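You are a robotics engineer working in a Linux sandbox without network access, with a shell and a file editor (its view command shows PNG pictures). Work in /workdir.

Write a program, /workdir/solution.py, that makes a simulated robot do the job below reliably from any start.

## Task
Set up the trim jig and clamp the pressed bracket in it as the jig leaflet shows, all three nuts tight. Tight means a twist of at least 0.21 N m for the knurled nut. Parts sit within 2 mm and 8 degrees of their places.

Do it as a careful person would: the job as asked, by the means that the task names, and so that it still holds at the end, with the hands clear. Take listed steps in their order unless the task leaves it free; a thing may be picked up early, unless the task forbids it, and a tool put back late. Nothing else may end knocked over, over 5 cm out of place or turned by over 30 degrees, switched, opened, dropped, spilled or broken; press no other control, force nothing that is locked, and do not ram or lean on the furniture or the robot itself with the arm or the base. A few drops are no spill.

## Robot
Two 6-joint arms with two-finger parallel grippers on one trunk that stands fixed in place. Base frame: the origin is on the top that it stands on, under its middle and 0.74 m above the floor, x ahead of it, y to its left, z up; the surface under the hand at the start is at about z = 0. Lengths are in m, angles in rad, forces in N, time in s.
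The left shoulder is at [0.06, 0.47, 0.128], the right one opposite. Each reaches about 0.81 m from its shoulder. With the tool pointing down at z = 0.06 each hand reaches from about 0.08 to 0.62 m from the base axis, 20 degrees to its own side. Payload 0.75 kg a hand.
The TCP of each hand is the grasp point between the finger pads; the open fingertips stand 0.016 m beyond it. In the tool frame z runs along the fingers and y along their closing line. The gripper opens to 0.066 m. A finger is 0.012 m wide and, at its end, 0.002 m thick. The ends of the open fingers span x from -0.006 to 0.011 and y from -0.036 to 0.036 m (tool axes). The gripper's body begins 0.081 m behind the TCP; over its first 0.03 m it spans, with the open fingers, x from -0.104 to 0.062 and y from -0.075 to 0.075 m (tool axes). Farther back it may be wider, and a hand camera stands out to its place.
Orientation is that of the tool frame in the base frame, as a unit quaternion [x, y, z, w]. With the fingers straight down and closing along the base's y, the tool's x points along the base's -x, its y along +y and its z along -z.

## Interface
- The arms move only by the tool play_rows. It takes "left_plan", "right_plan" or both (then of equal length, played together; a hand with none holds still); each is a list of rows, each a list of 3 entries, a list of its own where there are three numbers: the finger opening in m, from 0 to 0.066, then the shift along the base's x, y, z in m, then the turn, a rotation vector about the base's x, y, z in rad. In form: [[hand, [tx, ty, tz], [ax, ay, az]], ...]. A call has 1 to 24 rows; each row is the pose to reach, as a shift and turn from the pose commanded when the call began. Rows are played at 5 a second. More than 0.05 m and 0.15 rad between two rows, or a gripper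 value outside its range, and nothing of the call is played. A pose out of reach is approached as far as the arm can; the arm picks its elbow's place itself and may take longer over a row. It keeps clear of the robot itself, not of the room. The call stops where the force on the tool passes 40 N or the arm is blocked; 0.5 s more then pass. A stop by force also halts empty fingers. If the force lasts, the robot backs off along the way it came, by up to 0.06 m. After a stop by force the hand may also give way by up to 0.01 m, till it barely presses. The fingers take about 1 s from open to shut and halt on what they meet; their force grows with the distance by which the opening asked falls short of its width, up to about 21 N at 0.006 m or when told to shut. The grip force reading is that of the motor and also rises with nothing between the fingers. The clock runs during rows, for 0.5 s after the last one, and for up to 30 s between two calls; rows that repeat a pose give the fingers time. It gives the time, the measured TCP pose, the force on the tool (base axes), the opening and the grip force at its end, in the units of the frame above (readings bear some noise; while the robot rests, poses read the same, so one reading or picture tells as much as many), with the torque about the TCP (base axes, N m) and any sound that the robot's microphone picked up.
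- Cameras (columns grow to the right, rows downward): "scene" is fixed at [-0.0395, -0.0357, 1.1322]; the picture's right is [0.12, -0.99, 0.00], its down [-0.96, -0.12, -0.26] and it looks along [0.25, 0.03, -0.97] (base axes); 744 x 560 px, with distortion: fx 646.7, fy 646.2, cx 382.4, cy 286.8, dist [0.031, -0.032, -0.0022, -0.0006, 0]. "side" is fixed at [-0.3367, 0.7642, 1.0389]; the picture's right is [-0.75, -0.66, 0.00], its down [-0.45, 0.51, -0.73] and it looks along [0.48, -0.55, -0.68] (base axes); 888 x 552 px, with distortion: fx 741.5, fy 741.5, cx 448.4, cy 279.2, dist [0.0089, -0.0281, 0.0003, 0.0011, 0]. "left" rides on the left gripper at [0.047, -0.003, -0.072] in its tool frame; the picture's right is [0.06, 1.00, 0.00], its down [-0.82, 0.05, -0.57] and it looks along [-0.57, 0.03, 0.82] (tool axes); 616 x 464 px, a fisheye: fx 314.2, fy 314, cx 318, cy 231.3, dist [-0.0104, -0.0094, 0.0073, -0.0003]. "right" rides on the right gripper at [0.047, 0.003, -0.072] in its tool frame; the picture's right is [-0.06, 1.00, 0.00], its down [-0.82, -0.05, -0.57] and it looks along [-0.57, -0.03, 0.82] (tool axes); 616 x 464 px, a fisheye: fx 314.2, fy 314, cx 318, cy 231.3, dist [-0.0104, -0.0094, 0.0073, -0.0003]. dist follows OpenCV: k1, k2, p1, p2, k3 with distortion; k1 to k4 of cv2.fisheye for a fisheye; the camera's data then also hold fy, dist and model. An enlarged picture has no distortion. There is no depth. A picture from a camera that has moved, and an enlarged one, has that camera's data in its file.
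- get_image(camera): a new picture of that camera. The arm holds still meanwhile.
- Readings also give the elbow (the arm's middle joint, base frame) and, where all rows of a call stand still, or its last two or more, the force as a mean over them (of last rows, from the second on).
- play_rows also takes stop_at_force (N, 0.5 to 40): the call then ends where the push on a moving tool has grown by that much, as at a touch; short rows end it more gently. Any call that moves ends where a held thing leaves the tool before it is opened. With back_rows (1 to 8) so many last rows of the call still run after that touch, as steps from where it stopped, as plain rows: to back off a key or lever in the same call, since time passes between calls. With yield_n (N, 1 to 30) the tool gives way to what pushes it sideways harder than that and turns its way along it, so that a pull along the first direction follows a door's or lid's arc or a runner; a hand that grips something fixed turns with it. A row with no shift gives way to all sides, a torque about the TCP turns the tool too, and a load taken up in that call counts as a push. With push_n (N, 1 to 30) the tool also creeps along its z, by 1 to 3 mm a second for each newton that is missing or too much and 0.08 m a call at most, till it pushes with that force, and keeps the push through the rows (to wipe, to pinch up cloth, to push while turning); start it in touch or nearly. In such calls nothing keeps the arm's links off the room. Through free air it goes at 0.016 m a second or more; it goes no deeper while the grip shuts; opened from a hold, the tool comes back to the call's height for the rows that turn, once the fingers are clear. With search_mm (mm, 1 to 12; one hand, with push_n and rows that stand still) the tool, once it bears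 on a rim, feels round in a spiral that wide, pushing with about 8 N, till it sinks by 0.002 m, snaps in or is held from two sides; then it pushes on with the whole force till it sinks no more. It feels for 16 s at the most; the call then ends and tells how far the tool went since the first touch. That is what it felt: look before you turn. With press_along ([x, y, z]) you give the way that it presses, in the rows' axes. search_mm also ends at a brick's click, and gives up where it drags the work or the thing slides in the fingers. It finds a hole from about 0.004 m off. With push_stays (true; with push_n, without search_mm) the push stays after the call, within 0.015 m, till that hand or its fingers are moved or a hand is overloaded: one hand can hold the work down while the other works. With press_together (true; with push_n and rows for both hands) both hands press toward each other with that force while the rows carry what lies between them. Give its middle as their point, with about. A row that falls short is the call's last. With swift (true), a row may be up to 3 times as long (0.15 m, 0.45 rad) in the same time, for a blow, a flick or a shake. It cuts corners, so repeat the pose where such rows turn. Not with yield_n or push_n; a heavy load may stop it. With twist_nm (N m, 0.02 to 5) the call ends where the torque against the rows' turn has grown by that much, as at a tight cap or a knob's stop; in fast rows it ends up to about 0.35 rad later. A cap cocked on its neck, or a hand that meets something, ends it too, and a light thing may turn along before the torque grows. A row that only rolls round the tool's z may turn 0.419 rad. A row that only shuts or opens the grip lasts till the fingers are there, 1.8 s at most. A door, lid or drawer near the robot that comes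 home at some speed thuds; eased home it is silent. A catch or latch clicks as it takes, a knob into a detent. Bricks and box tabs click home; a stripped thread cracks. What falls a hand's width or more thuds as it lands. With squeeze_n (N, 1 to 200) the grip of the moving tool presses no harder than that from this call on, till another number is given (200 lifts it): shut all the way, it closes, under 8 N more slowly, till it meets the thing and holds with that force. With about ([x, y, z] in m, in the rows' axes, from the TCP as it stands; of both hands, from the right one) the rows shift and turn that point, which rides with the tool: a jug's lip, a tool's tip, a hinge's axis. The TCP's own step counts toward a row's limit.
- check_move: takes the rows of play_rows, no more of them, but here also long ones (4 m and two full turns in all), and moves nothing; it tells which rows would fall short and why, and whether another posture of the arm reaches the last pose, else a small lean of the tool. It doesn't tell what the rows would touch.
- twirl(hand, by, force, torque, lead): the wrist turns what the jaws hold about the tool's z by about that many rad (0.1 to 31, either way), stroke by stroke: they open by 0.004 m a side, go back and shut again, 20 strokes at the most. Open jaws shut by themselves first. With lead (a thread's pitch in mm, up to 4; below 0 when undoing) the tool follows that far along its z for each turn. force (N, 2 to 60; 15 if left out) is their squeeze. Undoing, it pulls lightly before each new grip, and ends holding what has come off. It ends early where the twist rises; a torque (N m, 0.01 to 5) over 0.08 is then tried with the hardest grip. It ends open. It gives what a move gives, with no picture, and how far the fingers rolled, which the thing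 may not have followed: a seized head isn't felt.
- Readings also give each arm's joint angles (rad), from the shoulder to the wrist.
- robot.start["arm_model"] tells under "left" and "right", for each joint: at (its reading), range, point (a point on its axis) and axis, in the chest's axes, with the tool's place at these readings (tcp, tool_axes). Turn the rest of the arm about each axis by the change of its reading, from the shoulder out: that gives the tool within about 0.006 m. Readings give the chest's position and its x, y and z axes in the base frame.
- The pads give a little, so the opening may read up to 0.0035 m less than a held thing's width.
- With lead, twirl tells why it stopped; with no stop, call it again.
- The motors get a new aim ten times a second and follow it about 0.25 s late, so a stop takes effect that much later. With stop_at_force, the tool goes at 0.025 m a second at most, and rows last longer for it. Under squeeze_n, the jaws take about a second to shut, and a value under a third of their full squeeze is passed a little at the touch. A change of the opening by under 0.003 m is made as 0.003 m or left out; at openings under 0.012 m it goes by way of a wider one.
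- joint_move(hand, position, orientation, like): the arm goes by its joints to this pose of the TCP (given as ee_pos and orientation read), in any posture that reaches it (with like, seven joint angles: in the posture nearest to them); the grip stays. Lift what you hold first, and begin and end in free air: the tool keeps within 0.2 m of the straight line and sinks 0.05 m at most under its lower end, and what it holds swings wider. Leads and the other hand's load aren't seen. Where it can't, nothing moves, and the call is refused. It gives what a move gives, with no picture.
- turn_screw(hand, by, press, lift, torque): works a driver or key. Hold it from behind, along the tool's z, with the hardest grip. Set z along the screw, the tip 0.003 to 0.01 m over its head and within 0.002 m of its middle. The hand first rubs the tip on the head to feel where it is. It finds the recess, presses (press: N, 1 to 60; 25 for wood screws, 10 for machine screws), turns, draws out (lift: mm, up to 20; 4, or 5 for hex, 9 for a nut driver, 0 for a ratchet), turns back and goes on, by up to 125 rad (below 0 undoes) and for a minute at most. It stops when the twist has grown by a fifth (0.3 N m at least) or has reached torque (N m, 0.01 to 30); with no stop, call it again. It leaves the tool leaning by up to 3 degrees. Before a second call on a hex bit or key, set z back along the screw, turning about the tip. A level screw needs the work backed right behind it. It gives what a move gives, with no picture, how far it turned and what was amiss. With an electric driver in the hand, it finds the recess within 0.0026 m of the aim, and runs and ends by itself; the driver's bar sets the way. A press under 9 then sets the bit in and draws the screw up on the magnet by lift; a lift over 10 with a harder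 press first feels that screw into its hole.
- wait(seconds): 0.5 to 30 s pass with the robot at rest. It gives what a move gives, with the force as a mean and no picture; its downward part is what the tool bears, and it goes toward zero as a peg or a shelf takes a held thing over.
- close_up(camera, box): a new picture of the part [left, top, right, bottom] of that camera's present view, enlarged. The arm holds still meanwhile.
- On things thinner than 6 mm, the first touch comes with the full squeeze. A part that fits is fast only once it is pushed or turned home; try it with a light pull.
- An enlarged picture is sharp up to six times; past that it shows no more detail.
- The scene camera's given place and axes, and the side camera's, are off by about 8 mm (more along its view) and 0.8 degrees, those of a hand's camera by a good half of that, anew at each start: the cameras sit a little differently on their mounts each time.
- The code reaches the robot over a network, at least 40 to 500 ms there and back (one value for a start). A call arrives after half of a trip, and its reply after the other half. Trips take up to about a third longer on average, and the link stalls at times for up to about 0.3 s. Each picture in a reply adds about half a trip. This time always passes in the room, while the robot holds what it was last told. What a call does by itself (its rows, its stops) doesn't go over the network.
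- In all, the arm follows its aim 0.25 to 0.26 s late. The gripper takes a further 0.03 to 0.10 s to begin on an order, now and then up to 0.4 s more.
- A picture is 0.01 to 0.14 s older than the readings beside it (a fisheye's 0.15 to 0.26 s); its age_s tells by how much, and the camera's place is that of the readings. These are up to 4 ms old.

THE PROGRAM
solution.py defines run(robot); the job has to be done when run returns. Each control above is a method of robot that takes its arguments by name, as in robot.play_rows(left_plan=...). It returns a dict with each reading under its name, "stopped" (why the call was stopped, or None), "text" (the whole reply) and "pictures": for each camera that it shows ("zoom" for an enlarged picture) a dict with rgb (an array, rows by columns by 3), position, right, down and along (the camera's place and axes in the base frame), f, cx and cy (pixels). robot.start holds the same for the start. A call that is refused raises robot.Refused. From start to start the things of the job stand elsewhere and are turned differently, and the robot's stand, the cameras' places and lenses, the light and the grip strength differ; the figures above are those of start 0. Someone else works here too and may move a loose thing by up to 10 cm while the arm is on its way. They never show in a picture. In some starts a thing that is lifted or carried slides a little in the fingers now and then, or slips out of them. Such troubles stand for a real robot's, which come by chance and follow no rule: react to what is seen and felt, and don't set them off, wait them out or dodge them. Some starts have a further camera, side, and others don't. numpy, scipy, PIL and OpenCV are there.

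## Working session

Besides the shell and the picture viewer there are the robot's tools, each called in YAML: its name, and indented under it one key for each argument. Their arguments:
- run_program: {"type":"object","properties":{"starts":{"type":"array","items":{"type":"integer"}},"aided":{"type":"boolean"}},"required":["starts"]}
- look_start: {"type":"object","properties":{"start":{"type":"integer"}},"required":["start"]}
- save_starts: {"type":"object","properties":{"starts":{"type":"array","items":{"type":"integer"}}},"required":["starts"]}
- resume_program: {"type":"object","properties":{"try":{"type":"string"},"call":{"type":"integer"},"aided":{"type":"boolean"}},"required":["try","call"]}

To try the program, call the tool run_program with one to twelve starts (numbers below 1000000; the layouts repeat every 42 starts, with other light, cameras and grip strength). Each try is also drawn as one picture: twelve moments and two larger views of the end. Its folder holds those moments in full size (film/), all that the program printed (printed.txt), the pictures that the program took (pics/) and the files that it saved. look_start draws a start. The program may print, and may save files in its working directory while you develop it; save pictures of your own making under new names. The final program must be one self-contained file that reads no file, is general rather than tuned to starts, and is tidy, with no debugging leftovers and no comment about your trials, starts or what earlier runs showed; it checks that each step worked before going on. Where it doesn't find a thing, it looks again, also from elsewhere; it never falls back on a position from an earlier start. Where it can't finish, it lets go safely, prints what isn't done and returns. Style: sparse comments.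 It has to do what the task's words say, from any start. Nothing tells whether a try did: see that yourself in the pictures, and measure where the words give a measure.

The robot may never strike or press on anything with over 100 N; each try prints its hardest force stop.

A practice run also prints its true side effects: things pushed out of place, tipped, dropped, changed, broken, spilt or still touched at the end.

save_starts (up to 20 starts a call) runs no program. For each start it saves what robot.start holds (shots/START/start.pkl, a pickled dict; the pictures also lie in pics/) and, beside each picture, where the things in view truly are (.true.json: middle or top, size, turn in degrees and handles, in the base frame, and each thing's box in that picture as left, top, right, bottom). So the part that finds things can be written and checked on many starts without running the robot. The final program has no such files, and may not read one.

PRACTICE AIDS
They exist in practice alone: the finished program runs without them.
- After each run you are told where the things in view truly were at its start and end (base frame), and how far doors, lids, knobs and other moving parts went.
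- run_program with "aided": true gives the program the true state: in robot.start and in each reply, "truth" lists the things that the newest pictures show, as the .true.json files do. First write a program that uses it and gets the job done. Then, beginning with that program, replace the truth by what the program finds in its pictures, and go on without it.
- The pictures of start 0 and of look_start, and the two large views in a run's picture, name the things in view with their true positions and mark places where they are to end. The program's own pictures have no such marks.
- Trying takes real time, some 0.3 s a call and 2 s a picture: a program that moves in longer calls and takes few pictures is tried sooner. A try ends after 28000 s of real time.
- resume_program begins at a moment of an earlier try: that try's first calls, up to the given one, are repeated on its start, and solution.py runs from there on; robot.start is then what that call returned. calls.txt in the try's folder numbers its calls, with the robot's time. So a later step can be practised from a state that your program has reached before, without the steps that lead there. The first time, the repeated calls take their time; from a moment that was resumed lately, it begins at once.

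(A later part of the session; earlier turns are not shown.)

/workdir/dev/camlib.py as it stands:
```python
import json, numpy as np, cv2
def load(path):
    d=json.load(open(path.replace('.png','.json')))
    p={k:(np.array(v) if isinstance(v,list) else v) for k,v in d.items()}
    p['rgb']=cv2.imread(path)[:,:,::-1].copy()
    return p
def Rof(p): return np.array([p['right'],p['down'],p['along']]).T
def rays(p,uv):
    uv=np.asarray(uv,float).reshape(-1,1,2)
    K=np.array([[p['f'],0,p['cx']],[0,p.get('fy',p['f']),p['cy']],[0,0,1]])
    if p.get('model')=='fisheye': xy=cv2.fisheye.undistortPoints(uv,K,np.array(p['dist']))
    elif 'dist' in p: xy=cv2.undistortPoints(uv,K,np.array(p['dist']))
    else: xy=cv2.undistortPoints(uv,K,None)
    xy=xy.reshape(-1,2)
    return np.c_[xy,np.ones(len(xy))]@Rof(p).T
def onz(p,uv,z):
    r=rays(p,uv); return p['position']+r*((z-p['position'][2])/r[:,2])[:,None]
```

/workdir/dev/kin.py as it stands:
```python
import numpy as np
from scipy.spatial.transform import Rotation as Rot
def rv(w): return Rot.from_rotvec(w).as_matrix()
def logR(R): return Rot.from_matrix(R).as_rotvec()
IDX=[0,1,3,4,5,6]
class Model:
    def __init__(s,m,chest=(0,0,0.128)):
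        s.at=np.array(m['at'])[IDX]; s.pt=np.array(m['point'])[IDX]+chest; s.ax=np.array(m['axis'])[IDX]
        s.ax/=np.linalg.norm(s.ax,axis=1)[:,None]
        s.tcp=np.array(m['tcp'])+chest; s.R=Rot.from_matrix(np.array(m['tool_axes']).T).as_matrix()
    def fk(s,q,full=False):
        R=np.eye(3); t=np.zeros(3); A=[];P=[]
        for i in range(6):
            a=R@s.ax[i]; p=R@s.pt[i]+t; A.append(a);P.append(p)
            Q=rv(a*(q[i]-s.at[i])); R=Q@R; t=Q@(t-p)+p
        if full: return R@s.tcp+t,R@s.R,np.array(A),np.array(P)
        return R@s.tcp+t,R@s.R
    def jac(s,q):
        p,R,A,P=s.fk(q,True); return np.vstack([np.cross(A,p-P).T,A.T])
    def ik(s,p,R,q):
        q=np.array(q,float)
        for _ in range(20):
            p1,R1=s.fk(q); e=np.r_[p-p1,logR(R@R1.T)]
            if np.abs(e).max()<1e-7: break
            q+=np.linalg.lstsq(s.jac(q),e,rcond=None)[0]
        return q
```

```bash
cd /workdir/dev; cat > calfit.py <<'E'
from pnp0 import *
import sys
np.set_printoptions(precision=1,suppress=True,linewidth=170)
out,pl,am=pickle.load(open('cal6.pkl','rb'))
for h in ('left','right'):
    M=Model(am[h]); O=[o for o in out if o['h']==h]
    Q=[];X=[]
    for o in O:
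        r=o['r']; q=np.array(r[h+'_joint angles'])[IDX]; p,R=M.fk(q)
        X.append(np.r_[(o['p']['position']-p)@R,logR(R.T@Rof(o['p']))])
    X=np.array(X); print(X.mean(0)*1000,X.std(0)*1000); Xm=X.mean(0)
    for o in O:
        r=o['r']; q=np.array(r[h+'_joint angles'])[IDX]
        R=Rof(o['p'])@rv(Xm[3:]).T; p=o['p']['position']-R@Xm[:3]
        o['q']=M.ik(p,R,q); o['qc']=M.ik(*o['cmd'],q); o['qr']=q
        _,_,A,P=M.fk(o['q'],True)
        cm=[(P[1]+P[2])/2,P[3],P[4],p-R[:,2]*0.11-R[:,0]*0.01]; ms=[0.79,0.32,0.41,0.12+0.55]
        first=[1,2,3,5]
        o['g']=np.array([sum(m*A[j]@np.cross(c-P[j],[0,0,-9.81]) for c,m,f in zip(cm,ms,first) if f>=j) for j in range(6)])
    print('q-qr',np.std([o['q']-o['qr'] for o in O],0)*1000)
    for mode in ('off','sag','sag+dq'):
        def res(x,show=False):
            E=[]
            for o in O:
                q=o['q']+x[:6]
                if 'sag' in mode: q=q+x[15:21]*o['g']
                if 'dq' in mode: q=q+x[21:27]*(o['q']-o['qc'])*50
                p,R=M.fk(q); c=p+R@(Xm[:3]+x[6:9]); Rc=R@rv(x[9:12])@rv(Xm[3:])
                Z=rv([0,0,x[14]]); cc=Z@(o['c']-[pl[0],pl[1],0])+[pl[0]+x[12],pl[1]+x[13],0]
                E.append(np.r_[c-cc,logR(Rc@(Z@o['R']).T)*0.15])
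            E=np.array(E)
            if show: return E
            return np.r_[E.ravel()/0.0004,x[:6]/0.04,x[6:9]/0.006,x[9:12]/0.008,x[12:15]/0.02,x[15:]/0.02]
        x=least_squares(res,np.zeros(27),loss='soft_l1').x; E=res(x,True)
        print(h,mode,'rms',E.std(0)*1000,'\n  off',x[:6]*1000,'mount',x[6:12]*1000,'plate',x[12:15]*1000,'\n  sag',x[15:21]*1000,x[21:]*1000)
    print(np.c_[E*1000,np.array([o['g'] for o in O]),np.array([o['q']-o['qc'] for o in O])*1000])
E
python3 calfit.py
```

```text
[  47.5   -2.8  -71.7 -489.3 -461.6 1459.8] [0.2 0.2 0.4 1.1 1.  1.1]
q-qr [0.5 1.1 1.7 0.6 1.1 0.7]
left off rms [0.5 0.2 0.4 0.2 0.4 0.1] 
  off [-15.1   1.7  -1.5  29.2   4.8 -15.5] mount [-2.8 -1.3  7.7  0.5  1.8  0.7] plate [  3.5 -13.   -2.3] 
  sag [0. 0. 0. 0. 0. 0.] [0. 0. 0. 0. 0. 0.]
left sag rms [0.5 0.2 0.4 0.2 0.4 0.1] 
  off [-15.1   0.1 -15.8  29.5   4.5 -15.3] mount [-2.8 -1.3  7.5  0.4  1.7  0.7] plate [  3.6 -13.1  -2.1] 
  sag [-0.   0.3  3.7 -6.4 -3.1  0.7] [0. 0. 0. 0. 0. 0.]
left sag+dq rms [0.5 0.2 0.4 0.1 0.3 0.1] 
  off [-15.5  -1.  -18.   29.6   5.6 -15.7] mount [-2.8 -1.3  8.  -0.1  1.6  0.7] plate [  3.6 -12.9  -2.4] 
  sag [ 0.   0.4  4.2 -3.7 -0.7  2.7] [ 0.  0. -0.  0.  0. -0.]
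[[      0.2       0.1       0.       -0.1      -0.       -0.        0.        7.1       3.8       0.1       0.       -0.        2.6      44.7      -2.        3.9
        3.        4.9]
 [     -0.        0.2       0.       -0.1      -0.2       0.1       0.        6.9       3.6       0.1      -0.1      -0.       -2.1      45.8      -6.       -3.1
        7.1      -0.5]
 [     -0.       -0.1       0.3      -0.3      -0.1       0.1       0.        7.4       3.8       0.2      -0.       -0.       -2.9       8.       10.1       1.9
        3.4       4.5]
 [      0.       -0.1       0.3       0.1       0.2      -0.1       0.        6.2       3.9      -0.1       0.1       0.        3.2      42.8      -4.8      -5.8
       -0.        4.2]
 [      0.       -0.4       0.2       0.1      -0.        0.1       0.        7.1       3.8       0.       -0.       -0.       -0.9       6.       14.6       0.5
       -6.5       6.6]
 [     -0.1      -0.1      -0.3       0.1      -0.       -0.        0.        6.8       3.8       0.        0.        0.       -0.9      40.3       2.5       1.
       -1.8      -5.2]
 [     -0.1      -0.1       0.1      -0.1      -0.        0.1       0.        6.9       3.7       0.1      -0.1       0.       -1.8       3.6      13.3       2.9
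       -3.6       1.3]
 [     -0.        0.3       0.1      -0.1       0.        0.        0.        7.9       3.6       0.       -0.2      -0.        1.4       1.3      21.9      -1.1
       -8.       -0.7]
 [     -0.        0.1       0.2       0.        0.       -0.2       0.        8.        3.8      -0.1       0.        0.        1.1      27.7       7.       -4.7
        1.5       1.6]
 [      0.1       0.1      -0.2      -0.1       0.1       0.1       0.        8.        3.9       0.1       0.       -0.       -2.7      40.2      10.4       2.4
       -7.3      -7.2]
 [      0.5      -0.       -0.        0.2       0.5      -0.1       0.        8.1       3.6      -0.       -0.2      -0.        0.4      49.9      -1.7      -3.1
        3.6      -8.7]
 [      1.       -0.2       0.2       0.2       0.7       0.2       0.        8.2       3.4      -0.       -0.2      -0.      -21.4   -6884.7   13906.1    -767.6
    -7046.1    -942.7]
 [     -1.6      -0.1      -1.4       0.1      -1.1      -0.2       0.        6.5       3.8      -0.1      -0.       -0.       -5.4     -25.8     117.5      18.6
     -153.5     198. ]
 [     -0.1       0.2      -0.1      -0.2      -0.1      -0.        0.        8.4       3.5       0.2      -0.        0.   103810.9   38435.   -20865.1 -340888.6
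   -72325.9  400221.5]
 [     -0.1      -0.       -0.3      -0.1      -0.2      -0.1       0.        8.        3.6      -0.       -0.2      -0.      -32.3      67.6     -72.3     101.7
       58.3     231.7]
 [     -0.2       0.1      -0.1      -0.       -0.1      -0.1       0.        7.8       3.8      -0.       -0.        0.      -29.5     124.4    -118.       84.9
      114.6     190.7]]
[  47.6    3.   -71.5 -468.2 -497.9 1574.6] [0.4 0.2 0.2 1.  1.  0.7]
q-qr [0.8 0.7 1.1 0.7 0.9 0.9]
right off rms [0.5 0.5 0.2 0.4 0.3 0.1] 
  off [ 21.8  -0.2   0.9 -41.6   3.1 -33.1] mount [ 7.2 -0.2 -7.   2.  -4.7 -1. ] plate [ -3.5 -13.1  -2.9] 
  sag [0. 0. 0. 0. 0. 0.] [0. 0. 0. 0. 0. 0.]
right sag rms [0.4 0.5 0.2 0.4 0.3 0.1] 
  off [ 22.4  -7.2  12.7 -41.7   2.3 -32.3] mount [ 7.2 -0.3 -6.9  1.9 -4.9 -1. ] plate [ -4.1 -13.8  -3. ] 
  sag [ 0.   0.7 -2.1  1.1 -0.8  1.3] [0. 0. 0. 0. 0. 0.]
right sag+dq rms [0.4 0.4 0.2 0.3 0.3 0.2] 
  off [ 22.4  -0.    9.8 -41.6   0.6 -32.2] mount [ 7.3 -0.2 -7.9  2.  -4.9 -1. ] plate [ -3.9 -12.9  -2.9] 
  sag [ 0.   0.1 -1.7  1.5 -4.5  1.7] [ 6.1 -0.3 -0.6  0.3  0.1  0.8]
[[  0.3   0.1   0.1   0.3   0.7   0.5   0.    5.5   3.9   0.1   0.2   0.    4.8  43.4 -11.2   3.3  13.6   5. ]
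 [ -0.   -0.1  -0.1   0.2  -0.   -0.1   0.    6.6   3.7   0.1  -0.   -0.   -1.9   2.8  13.3   1.7  -3.5   7.6]
 [  0.   -0.1   0.2   0.1   0.1  -0.    0.    5.8   3.9   0.1   0.1   0.   -0.9  39.7  -2.7   0.5   5.4  -2.8]
 [  0.2   0.   -0.1   0.1  -0.1  -0.3   0.    6.9   3.9   0.1   0.1  -0.   -3.4   0.1  20.4   1.2  -9.    6.7]
 [ -0.3   0.5   0.1  -0.3  -0.2   0.    0.    6.9   3.7   0.   -0.   -0.    2.6  23.9   0.2  -0.8   3.1  -5.1]
 [ -0.2  -0.3  -0.1  -0.   -0.1   0.1   0.    5.1   3.8   0.    0.1   0.    1.7  37.1   4.5  -1.1  -5.4  -2.9]
 [  1.1  -0.9   0.2   1.    0.9   0.3   0.    6.6   3.7   0.1  -0.1  -0.    4.2   0.9  17.5   0.   -1.8   9.6]
 [ -0.1   0.2   0.3  -0.2  -0.1   0.    0.    6.1   3.8   0.    0.   -0.   -1.2  40.3  -5.3  -0.4   6.9   4.7]
 [ -0.1   0.2  -0.2  -0.    0.1   0.    0.    5.3   3.9  -0.1   0.1   0.    3.4  36.   -4.1  -3.1   4.7   4.9]
 [ -0.   -0.1  -0.2  -0.1   0.3   0.    0.    6.9   3.9  -0.1   0.1   0.    2.7  10.6   5.5  -4.7   3.5  -3.3]
 [  0.2   1.2   0.1  -0.3  -0.   -0.1   0.    7.5   3.6   0.1  -0.2  -0.    0.7   5.4  13.5  -4.7  -5.4  -3.1]
 [ -0.3   0.2  -0.2  -0.2  -0.2  -0.1   0.    6.6   3.8   0.1   0.1  -0.   -2.1  48.2  -7.8   1.5   7.2   4.1]
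 [ -0.2  -0.7  -0.3   0.6  -0.3  -0.1   0.    6.7   3.6   0.1  -0.2  -0.    2.3   8.9   4.1  -2.1   1.9   2.9]
 [  0.4  -0.    0.1  -0.1  -0.1  -0.2   0.    6.7   3.7   0.   -0.1  -0.   -3.1  43.6  -4.7   1.5   3.5   4.9]
 [ -0.3   0.1   0.4  -0.3  -0.2   0.1   0.    6.4   3.7   0.1  -0.1  -0.   -1.9  38.    1.    2.1   1.9  -5.6]
 [  0.   -0.1  -0.2   0.    0.1   0.    0.    6.    3.6  -0.1  -0.1   0.    3.5  36.   -4.9  -5.1   1.5   7.1]]
```

```bash
mkdir -p /workdir/src; cd /workdir; cat > dev/k2.py <<'E'
import numpy as np
from scipy.spatial.transform import Rotation as Rot
def rv(w): return Rot.from_rotvec(w).as_matrix()
def logR(R): return Rot.from_matrix(R).as_rotvec()
def Rz(a): c,s=np.cos(a),np.sin(a); return np.array([[c,-s,0],[s,c,0],[0,0,1]])
def Ry(a): c,s=np.cos(a),np.sin(a); return np.array([[c,0,s],[0,1,0],[-s,0,c]])
BASE={'left':np.array([0.06,0.47,0.128]),'right':np.array([0.06,-0.47,0.128])}
SG={'left':np.array([-1,1,1,-1,1,-1.]),'right':np.ones(6)}
IDX=[0,1,3,4,5,6]
def fk(h,q,full=False):
    R0=Rz(q[0]); R1=R0@Ry(q[1]); R2=R1@Ry(q[2]); R3=R2@Rz(q[3]); R4=R3@Ry(q[4]); R=R4@Rz(q[5])
    b=BASE[h]; e=b+R1@[0.0595,0,0.3]; w=e+R2[:,2]*0.3; p=w+R[:,2]*0.1998
    if full: return p,R,np.array([[0,0,1],R0[:,1],R0[:,1],R2[:,2],R3[:,1],R[:,2]]),np.array([b,b,e,w,w,w])
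    return p,R
def ik(h,p,R):
    w=p-R[:,2]*0.1998-BASE[h]; q0=np.arctan2(w[1],w[0]); r=np.hypot(w[0],w[1]); d=np.linalg.norm(w); a=np.hypot(0.0595,0.3); be=np.arctan2(0.0595,0.3)
    c=(d*d-a*a-0.09)/(2*a*0.3)
    if abs(c)>0.99: return None
    g=np.arccos(c); q1=np.arctan2(r,w[2])-np.arctan2(0.3*np.sin(g),a+0.3*np.cos(g))-be; q2=g+be
    M=(Rz(q0)@Ry(q1+q2)).T@R
    q=np.array([q0,q1,q2,np.arctan2(M[1,2],M[0,2]),np.arccos(M[2,2]),np.arctan2(M[2,1],-M[2,0])])
    if abs(q[3])>1.4 or abs(q[5])>2.9 or q[4]>2.1 or q[4]<0.2 or q1>1.15: return None
    return q
def grav(h,q):
    p,R,A,P=fk(h,q,True)
    cm=[(P[1]+P[2])/2,P[2]*0.6+P[3]*0.4,P[2]*0.15+P[3]*0.85,p-R[:,2]*0.11-R[:,0]*0.02]; ms=[0.79,0.32,0.41,0.67]; first=[1,2,3,5]
    return np.array([sum(m*A[j]@np.cross(c-P[j],[0,0,-9.81]) for c,m,f in zip(cm,ms,first) if f>=j) for j in range(6)])
E
cp dev/k2.py solution.py; cat >> solution.py <<'E'
import time,pickle
LOG=[]
def run(robot):
    cmd={}
    def log(name,r,**k):
        LOG.append(dict(name=name,t=time.time(),cmd={h:q.copy() for h,q in cmd.items()},r={a:b for a,b in r.items() if a!='pictures'},**k))
    D=np.diag([-1.,1,-1])
    def jm(h,q):
        p,R=fk(h,q); r=robot.joint_move(hand=h,position=list(p),orientation=list(Rot.from_matrix(R).as_quat())); cmd[h]=q; log('jm',r)
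    def go(T,hold=0,op=0.066,name='go'):
        n=1
        for h,q in T.items():
            p0,R0=fk(h,cmd[h]);p,R=fk(h,q); d=np.abs(q-cmd[h])
            n=max(n,int(np.ceil(max((d@[0.6,0.6,0.5,0.2,0.2,0])/0.05,(d[0]+abs((q-cmd[h])[[1,2,4]].sum())+d[3]+d[5])/0.145))))
        if n>22:
            q0=dict(cmd); go({h:(q+q0[h])/2 for h,q in T.items()},name='part'); return go(T,hold,op,name)
        plans={}
        for h,q in T.items():
            p0,R0=fk(h,cmd[h]); rows=[]
            for i in range(1,n+1):
                p,R=fk(h,cmd[h]+(q-cmd[h])*i/n); rows.append([op,list(p-p0),list(logR(R@R0.T))])
            plans[h+'_plan']=rows+[rows[-1]]*hold; cmd[h]=q
        r=robot.play_rows(**plans); log(name,r,n=n)
    log('start',robot.start)
    jm('right',ik('right',np.array([0.3,-0.45,0.25]),D)); jm('left',ik('left',np.array([0.3,0.4,0.25]),D))
    rng=np.random.default_rng(0)
    for k in range(22):
        T={}
        for h,s in (('left',1),('right',-1)):
            while True:
                p=rng.uniform([0.2,0.14,0.13],[0.42,0.45,0.2])*[1,s,1]
                if k%2: p=rng.uniform([0.2,0.12,0.13],[0.36,0.2,0.2])*[1,s,1]
                R=rv(rng.uniform(-1,1,3)*[0.25,0.25,0])@Rz(rng.uniform(-0.5,0.5))@D
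                q=ik(h,p,R)
                if q is not None and np.linalg.norm(p[:2]-BASE[h][:2])>0.24: break
            T[h]=q
        go(T); log('wait',robot.wait(seconds=0.5)); log('wait',robot.wait(seconds=1.0))
        s={h:rng.choice([-1,1],6)*[0.02,0.06,0.04,0.02,0.02,0.02] for h in T}
        go({h:cmd[h]+s[h] for h in T},name='step'); log('wait',robot.wait(seconds=0.5))
    pickle.dump(LOG,open('log.pkl','wb'))
E
```

```text
(no output)
```

run_program:
  starts: [1,11,13,17]

```text
start 1: the program ran to its end; ended at 193 s after 115 calls; force stops 0; side effects: none; picture: runs/007_start1/film.png
truly, at the start (base frame, m): black rest button middle [0.079, 0.245, 0.016], turned 57.0 degrees; black rest button middle [0.351, 0.403, 0.016], turned -81.0 degrees; black rest button middle [0.489, 0.317, 0.016], turned 169.0 degrees; brass locating pin middle [0.091, 0.024, 0.023], turned -134.0 degrees; brass locating pin middle [0.179, 0.368, 0.023], turned -147.0 degrees; red guide post middle [0.421, 0.34, 0.036], turned 57.0 degrees; red guide post middle [0.475, 0.085, 0.036], turned 115.0 degrees; blue heel post middle [0.172, 0.197, 0.02], turned 61.0 degrees; blue heel post middle [0.225, 0.398, 0.02], turned -175.0 degrees; blue heel post middle [0.222, 0.302, 0.02], turned 36.0 degrees; pressed seat bracket middle [0.414, -0.508, 0.015], turned 22.0 degrees; clamp strap middle [0.431, -0.277, 0.02], turned -99.0 degrees; thick washer middle [0.35, -0.264, 0.017], turned -99.0 degrees; clamp strap middle [0.424, -0.322, 0.02], turned -99.0 degrees; thick washer middle [0.343, -0.309, 0.017], turned -99.0 degrees; clamp strap middle [0.416, -0.368, 0.02], turned -99.0 degrees
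truly, at the end (base frame, m): black rest button middle [0.079, 0.245, 0.016], turned 57.0 degrees; black rest button middle [0.351, 0.403, 0.016], turned -81.0 degrees; black rest button middle [0.489, 0.317, 0.016], turned 169.0 degrees; brass locating pin middle [0.091, 0.024, 0.023], turned -134.0 degrees; brass locating pin middle [0.179, 0.368, 0.023], turned -147.0 degrees; red guide post middle [0.421, 0.34, 0.036], turned 57.0 degrees; red guide post middle [0.475, 0.085, 0.036], turned 115.0 degrees; blue heel post middle [0.172, 0.197, 0.02], turned 61.0 degrees; blue heel post middle [0.225, 0.398, 0.02], turned -175.0 degrees; blue heel post middle [0.222, 0.302, 0.02], turned 36.0 degrees; pressed seat bracket middle [0.414, -0.508, 0.015], turned 22.0 degrees; clamp strap middle [0.431, -0.277, 0.02], turned -99.0 degrees; thick washer middle [0.35, -0.264, 0.017], turned -99.0 degrees; clamp strap middle [0.424, -0.322, 0.02], turned -99.0 degrees; thick washer middle [0.343, -0.309, 0.017], turned -99.0 degrees; clamp strap middle [0.416, -0.368, 0.02], turned -99.0 degrees

start 11: the program ran to its end; ended at 230 s after 115 calls; force stops 0; side effects: none; picture: runs/007_start11/film.png
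truly, at the start (base frame, m): black rest button middle [0.601, 0.18, 0.016], turned -110.0 degrees; black rest button middle [0.475, -0.006, 0.016], turned -65.0 degrees; black rest button middle [0.13, 0.069, 0.016], turned -149.0 degrees; brass locating pin middle [0.119, 0.18, 0.023], turned 43.0 degrees; brass locating pin middle [0.351, 0.362, 0.023], turned 163.0 degrees; red guide post middle [0.481, 0.052, 0.036], turned 124.0 degrees; red guide post middle [0.58, 0.25, 0.036], turned 107.0 degrees; blue heel post middle [0.441, 0.113, 0.02], turned -63.0 degrees; blue heel post middle [0.206, 0.016, 0.02], turned -38.0 degrees; blue heel post middle [0.185, 0.141, 0.02], turned -78.0 degrees; pressed seat bracket middle [0.452, -0.47, 0.015], turned -162.0 degrees; clamp strap middle [0.43, -0.249, 0.02], turned -93.0 degrees; thick washer middle [0.349, -0.245, 0.017], turned -93.0 degrees; clamp strap middle [0.428, -0.295, 0.02], turned -93.0 degrees; thick washer middle [0.346, -0.291, 0.017], turned -93.0 degrees; clamp strap middle [0.426, -0.341, 0.02], turned -93.0 degrees
truly, at the end (base frame, m): black rest button middle [0.601, 0.18, 0.016], turned -110.0 degrees; black rest button middle [0.475, -0.006, 0.016], turned -65.0 degrees; black rest button middle [0.13, 0.069, 0.016], turned -149.0 degrees; brass locating pin middle [0.119, 0.18, 0.023], turned 43.0 degrees; brass locating pin middle [0.351, 0.362, 0.023], turned 163.0 degrees; red guide post middle [0.481, 0.052, 0.036], turned 124.0 degrees; red guide post middle [0.58, 0.25, 0.036], turned 107.0 degrees; blue heel post middle [0.441, 0.113, 0.02], turned -63.0 degrees; blue heel post middle [0.206, 0.016, 0.02], turned -38.0 degrees; blue heel post middle [0.185, 0.141,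 0.02], turned -78.0 degrees; pressed seat bracket middle [0.452, -0.47, 0.015], turned -162.0 degrees; clamp strap middle [0.43, -0.249, 0.02], turned -93.0 degrees; thick washer middle [0.349, -0.245, 0.017], turned -93.0 degrees; clamp strap middle [0.428, -0.295, 0.02], turned -93.0 degrees; thick washer middle [0.346, -0.291, 0.017], turned -93.0 degrees; clamp strap middle [0.426, -0.341, 0.02], turned -93.0 degrees

start 13: the program ran to its end; ended at 218 s after 115 calls; force stops 0; side effects: none; picture: runs/007_start13/film.png
truly, at the start (base frame, m): black rest button middle [0.277, 0.348, 0.016], turned -3.0 degrees; black rest button middle [0.122, 0.184, 0.016], turned 36.0 degrees; black rest button middle [0.157, -0.022, 0.016], turned -106.0 degrees; brass locating pin middle [0.588, 0.215, 0.023], turned 15.0 degrees; brass locating pin middle [0.474, 0.342, 0.023], turned 129.0 degrees; red guide post middle [0.321, 0.332, 0.036], turned 2.0 degrees; red guide post middle [0.222, 0.12, 0.036], turned 88.0 degrees; blue heel post middle [0.486, 0.043, 0.02], turned 177.0 degrees; blue heel post middle [0.171, 0.204, 0.02], turned -153.0 degrees; blue heel post middle [0.387, 0.119, 0.02], turned -141.0 degrees; pressed seat bracket middle [0.431, -0.48, 0.015], turned -179.0 degrees; clamp strap middle [0.406, -0.272, 0.02], turned -91.0 degrees; thick washer middle [0.324, -0.271, 0.017], turned -91.0 degrees; clamp strap middle [0.405, -0.318, 0.02], turned -91.0 degrees; thick washer middle [0.323, -0.317, 0.017], turned -91.0 degrees; clamp strap middle [0.404, -0.364, 0.02], turned -91.0 degrees
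truly, at the end (base frame, m): black rest button middle [0.277, 0.348, 0.016], turned -3.0 degrees; black rest button middle [0.122, 0.184, 0.016], turned 36.0 degrees; black rest button middle [0.157, -0.022, 0.016], turned -106.0 degrees; brass locating pin middle [0.588, 0.215, 0.023], turned 15.0 degrees; brass locating pin middle [0.474, 0.342, 0.023], turned 129.0 degrees; red guide post middle [0.321, 0.332, 0.036], turned 2.0 degrees; red guide post middle [0.222, 0.12, 0.036], turned 88.0 degrees; blue heel post middle [0.486, 0.043, 0.02], turned 177.0 degrees; blue heel post middle [0.171, 0.204, 0.02], turned -153.0 degrees; blue heel post middle [0.387, 0.119, 0.02], turned -141.0 degrees; pressed seat bracket middle [0.431, -0.48, 0.015], turned -179.0 degrees; clamp strap middle [0.406, -0.272, 0.02], turned -91.0 degrees; thick washer middle [0.324, -0.271, 0.017], turned -91.0 degrees; clamp strap middle [0.405, -0.318, 0.02], turned -91.0 degrees; thick washer middle [0.323, -0.317, 0.017], turned -91.0 degrees; clamp strap middle [0.404, -0.364, 0.02], turned -91.0 degrees

start 17: the program ran to its end; ended at 229 s after 115 calls; force stops 0; side effects: none; picture: runs/007_start17/film.png
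truly, at the start (base frame, m): black rest button middle [0.164, 0.3, 0.016], turned 67.0 degrees; black rest button middle [0.144, 0.188, 0.016], turned 106.0 degrees; black rest button middle [0.467, 0.057, 0.016], turned -142.0 degrees; brass locating pin middle [0.377, 0.353, 0.023], turned 167.0 degrees; brass locating pin middle [0.326, 0.326, 0.023], turned -58.0 degrees; red guide post middle [0.504, 0.196, 0.036], turned -10.0 degrees; red guide post middle [0.633, 0.275, 0.036], turned 82.0 degrees; blue heel post middle [0.148, 0.132, 0.02], turned 132.0 degrees; blue heel post middle [0.513, 0.257, 0.02], turned 113.0 degrees; blue heel post middle [0.077, 0.069, 0.02], turned -145.0 degrees; pressed seat bracket middle [0.365, -0.438, 0.015], turned 0.0 degrees; clamp strap middle [0.392, -0.25, 0.02], turned -84.0 degrees; thick washer middle [0.31, -0.258, 0.017], turned -84.0 degrees; clamp strap middle [0.396, -0.296, 0.02], turned -84.0 degrees; thick washer middle [0.315, -0.304, 0.017], turned -84.0 degrees; clamp strap middle [0.401, -0.341, 0.02], turned -84.0 degrees
truly, at the end (base frame, m): black rest button middle [0.164, 0.3, 0.016], turned 67.0 degrees; black rest button middle [0.144, 0.188, 0.016], turned 106.0 degrees; black rest button middle [0.467, 0.057, 0.016], turned -142.0 degrees; brass locating pin middle [0.377, 0.353, 0.023], turned 167.0 degrees; brass locating pin middle [0.326, 0.326, 0.023], turned -58.0 degrees; red guide post middle [0.504, 0.196, 0.036], turned -10.0 degrees; red guide post middle [0.633, 0.275, 0.036], turned 82.0 degrees; blue heel post middle [0.148, 0.132, 0.02], turned 132.0 degrees; blue heel post middle [0.513, 0.257, 0.02], turned 113.0 degrees; blue heel post middle [0.077, 0.069, 0.02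], turned -145.0 degrees; pressed seat bracket middle [0.365, -0.438, 0.015], turned 0.0 degrees; clamp strap middle [0.392, -0.25, 0.02], turned -84.0 degrees; thick washer middle [0.31, -0.258, 0.017], turned -84.0 degrees; clamp strap middle [0.396, -0.296, 0.02], turned -84.0 degrees; thick washer middle [0.315, -0.304, 0.017], turned -84.0 degrees; clamp strap middle [0.401, -0.341, 0.02], turned -84.0 degrees
```

```bash
cd /workdir; ls -d runs/*
```

```text
runs/004_start0
runs/005_start20
runs/006_start1
runs/007_start1
runs/007_start11
runs/007_start13
runs/007_start17
```

```bash
cd /workdir/dev; cat > fr.py <<'E'
from k2 import *
import pickle,glob
np.set_printoptions(precision=1,suppress=True,linewidth=170)
for d in sorted(glob.glob('../runs/007*')):
    L=pickle.load(open(d+'/log.pkl','rb')); print(d,L[0]['t']%10000,L[-1]['t']%10000)
    for h in ('left','right'):
        Q=[];E=[];G=[];S=[];F=[];C=[];K=[];EE=[]
        for i,e in enumerate(L):
            if i<3: continue
            r=e['r']; q=np.array(r[h+'_joint angles'])[IDX]*SG[h]
            p,R,A,P=fk(h,q,True); J=np.vstack([np.cross(A,p-P).T,A.T])
            q=q+np.linalg.solve(J.T@np.diag([1e8]*3+[0]*3)@J+np.eye(6)*3e6,J[:3].T@(r[h+'_ee_pos']-p)*1e8)
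            if e['name'] in('go','step'): s=e['cmd'][h]-L[i-1]['cmd'][h]; k=0 if e['name']=='go' else 3
            elif e['name']=='part': continue
            else: k+=1
            E.append(q-e['cmd'][h]); G.append(grav(h,q)); S.append(s); K.append(k); F.append(J.T@np.r_[r[h+'_ft_force'],r[h+'_wrist_torque']])
        E,G,S,K,F=map(np.array,(E,G,S,K,F)); E*=1000
        print(h)
        for j in range(6):
            o=''
            for k in range(5):
                m=(K==k)&(np.abs(S[:,j])>=[0.019,0.059,0.039,0.019,0.019,0.019][j]); s=np.sign(S[m,j]); g=G[m,j]
                X=np.c_[np.ones(m.sum()),-s]
                if j==1: X=np.c_[X,g-6,-s*(g-6)]
                c=np.linalg.lstsq(X,E[m,j],rcond=None)[0]; o+=f' {c} {np.std(X@c-E[m,j]):.1f} |'
            m=(K==2)|(K==4); c=np.linalg.lstsq(np.c_[np.ones(m.sum()),E[m,j]/1000,G[m,j]],F[m,j],rcond=None)[0]
            if d.endswith('1') or j in(1,2): print('  ',j,o,'kp',c)
E
python3 fr.py
```

```text
../runs/007_start1 7752.057981729507 7837.743242740631
left
   0  [0.1 3.5] 2.0 | [0.3 2.7] 2.1 | [0.2 2.4] 2.0 | [0.1 3. ] 1.7 | [0.3 2.6] 1.6 | kp [-0.  12.5  0. ]
   1  [22.9 20.8  3.6  1.7] 2.2 | [22.9 20.   3.4  2.4] 2.6 | [22.8 19.4  3.4  2.5] 2.6 | [21.3 17.7  2.7  0. ] 2.6 | [20.8 16.3  2.4  0. ] 2.4 | kp [0.1 3.8 0. ]
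   2  [ 5.2 10.5] 3.0 | [5.1 8.6] 3.3 | [5.  7.2] 3.3 | [6.8 9.3] 3.7 | [6.7 7.4] 3.3 | kp [  6.7 138.9  -2.3]
   3  [0.7 3.9] 2.5 | [0.6 3. ] 2.3 | [0.6 2.8] 2.3 | [0.8 3.3] 1.9 | [0.4 2.5] 1.9 | kp [ 0.  13.3 -0.2]
   4  [0.4 5. ] 2.2 | [0.4 3.4] 2.6 | [0.5 3. ] 2.7 | [-0.8  2.9] 2.8 | [-1.2  2.3] 2.6 | kp [ 0.1 18.2 -2.2]
   5  [1.1 4.1] 2.7 | [1.2 3.2] 2.7 | [1.2 3.2] 2.7 | [1.1 3.2] 2.3 | [1.1 2.7] 2.2 | kp [-0.   2.2  0. ]
right
   0  [0.5 4.5] 2.9 | [0.5 3.5] 2.8 | [0.6 3.2] 2.8 | [0.6 3.2] 2.2 | [0.7 2.9] 2.2 | kp [ 0.  20.2  0. ]
   1  [22.9 21.2  3.8  1.8] 2.3 | [23.3 20.3  3.8  2.2] 2.4 | [22.9 19.5  3.6  2.1] 2.5 | [20.8 20.   2.6  1.3] 1.6 | [20.9 18.9  2.6  1.5] 2.0 | kp [-0.4  7.7  0.1]
   2  [5.5 9.7] 2.7 | [5.1 7.3] 2.6 | [4.9 6.2] 2.7 | [6.4 9.9] 3.2 | [6.  8.4] 3.5 | kp [  3.8 138.2  -1.4]
   3  [0.8 3.3] 3.3 | [0.8 2.8] 3.0 | [0.5 2.7] 2.9 | [0.6 2.8] 2.0 | [0.5 2.2] 1.8 | kp [0.  1.3 0. ]
   4  [0.1 3.7] 3.1 | [0.4 2.6] 2.7 | [0.5 2.3] 3.0 | [-0.4  2.5] 3.4 | [-0.3  2. ] 3.4 | kp [ -0.  -88.5   2. ]
   5  [-0.2  5. ] 4.4 | [-0.3  4.1] 4.2 | [-0.3  4.1] 4.2 | [-0.6  3.7] 2.7 | [-0.4  3.3] 2.7 | kp [ 0.   2.5 -0.2]
../runs/007_start11 7750.784078121185 7914.205948352814
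left
   0  [0.1 4. ] 2.0 | [0.3 2.5] 1.7 | [0.5 2.2] 1.6 | [0.3 2.7] 1.7 | [0.2 2.1] 1.6 | kp [ 0.  28.8  0. ]
   1  [20.  19.3  1.8  2. ] 1.8 | [19.8 18.1  1.7  2.2] 1.7 | [20.1 17.5  1.8  2.1] 1.8 | [21.5 19.   3.   0.9] 2.2 | [20.9 17.2  2.7  1. ] 2.1 | kp [-0.3  8.4  0.1]
   2  [ 6.5 10.1] 3.4 | [6.5 7.2] 3.4 | [6.2 5.8] 3.5 | [5.9 9.6] 2.7 | [6.  7.5] 2.4 | kp [  2.7 135.3  -1.1]
   3  [0.6 4. ] 2.4 | [0.4 3.2] 2.7 | [0.2 3. ] 2.8 | [0.4 3.5] 2.2 | [0.7 2.5] 2.2 | kp [ 0.   3.1 -0. ]
   4  [-0.2  6.8] 2.9 | [-0.6  5.1] 3.3 | [-0.6  4.5] 3.3 | [0.1 5.1] 2.3 | [-0.  4.] 2.0 | kp [ 0.  -1.  -1.7]
   5  [1.6 5. ] 2.6 | [1.5 3.9] 2.6 | [1.6 3.8] 2.7 | [0.5 2.8] 2.9 | [0.2 1.7] 2.2 | kp [ 0.   0.7 -0. ]
right
   0  [0.6 4.6] 2.2 | [0.8 3. ] 2.0 | [0.8 2.7] 2.0 | [0.5 3.7] 1.3 | [0.5 2.8] 1.7 | kp [-0.   8.9  0. ]
   1  [22.9 19.9  3.1  2.7] 1.8 | [23.2 18.8  3.4  2.7] 1.8 | [22.7 18.1  3.3  2.6] 1.7 | [21.8 19.1  3.   1.3] 1.5 | [21.7 18.1  3.   1.5] 1.5 | kp [-0.5  9.2  0.1]
   2  [5.  8.9] 2.1 | [4.9 7.1] 2.3 | [5.  5.9] 2.2 | [6.  8.6] 2.5 | [6.2 6.4] 2.4 | kp [ -0.2 154.4  -0.2]
   3  [0.3 3.9] 2.7 | [-0.5  2.5] 2.0 | [-0.4  2.5] 2.0 | [0.3 2.8] 2.5 | [0.2 2.5] 2.7 | kp [-0.   9.5  0.1]
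   4  [1.1 5. ] 2.2 | [1.3 3.7] 2.1 | [1.2 3.4] 1.9 | [0.4 4.5] 3.4 | [0.2 3.4] 3.3 | kp [  0.1 -57.6   1.2]
   5  [-0.3  4.5] 3.8 | [-0.1  3.4] 3.8 | [-0.1  3.4] 3.8 | [-0.4  2.6] 2.0 | [-0.3  2.1] 2.3 | kp [ 0.   0.3 -0.2]
../runs/007_start13 7753.383289337158 7910.154307126999
left
   1  [22.1 19.8  3.4  2.1] 2.1 | [22.7 18.8  3.9  2. ] 2.0 | [22.4 18.   3.8  1.9] 2.1 | [21.1 18.5  1.9  0.9] 2.5 | [21.3 16.8  1.9  1. ] 2.2 | kp [-0.1  4.6  0. ]
   2  [ 6.5 10.1] 3.3 | [6.2 7.9] 3.4 | [6.  6.8] 3.4 | [5.1 7.4] 3.3 | [5.2 5.3] 3.0 | kp [  3.2 133.9  -1.2]
right
   1  [23.9 22.6  4.   2.6] 2.2 | [24.1 22.   4.2  2.7] 2.3 | [23.6 20.9  4.   2.5] 2.3 | [23.3 22.8  3.4  2.5] 1.6 | [23.4 21.3  3.4  2.4] 1.9 | kp [-0.3  8.3  0.1]
   2  [6.5 9. ] 3.2 | [6.2 7.4] 3.4 | [6.2 6.4] 3.3 | [5.8 7.2] 2.9 | [5.9 4.7] 3.0 | kp [ -3.9 135.5   0.9]
../runs/007_start17 7754.104563713074 7914.465790510178
left
   1  [25.3 22.4  5.2  1.4] 2.2 | [25.6 21.6  5.1  1.8] 2.2 | [25.  20.5  4.9  1.5] 2.1 | [22.5 21.9  3.   1.9] 2.6 | [22.7 20.9  3.4  2.4] 2.3 | kp [ 0.2  6.3 -0. ]
   2  [4.6 9.1] 3.6 | [4.  7.2] 3.7 | [3.8 6.1] 3.6 | [5.1 9.2] 4.4 | [5.3 7.2] 4.2 | kp [ -0.  126.8  -0.2]
right
   1  [22.6 21.   3.8  2.7] 1.9 | [21.8 18.9  3.5  2.2] 2.2 | [21.5 17.8  3.5  1.9] 2.2 | [22.3 18.9  3.3  1.3] 1.9 | [22.1 17.6  3.2  1.5] 1.6 | kp [-0.5 13.2  0.1]
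   2  [5.9 8.6] 2.8 | [5.8 6.4] 2.6 | [5.5 5.1] 2.6 | [5.9 9.5] 2.6 | [6.2 7.1] 2.8 | kp [  1.6 137.1  -0.7]
```

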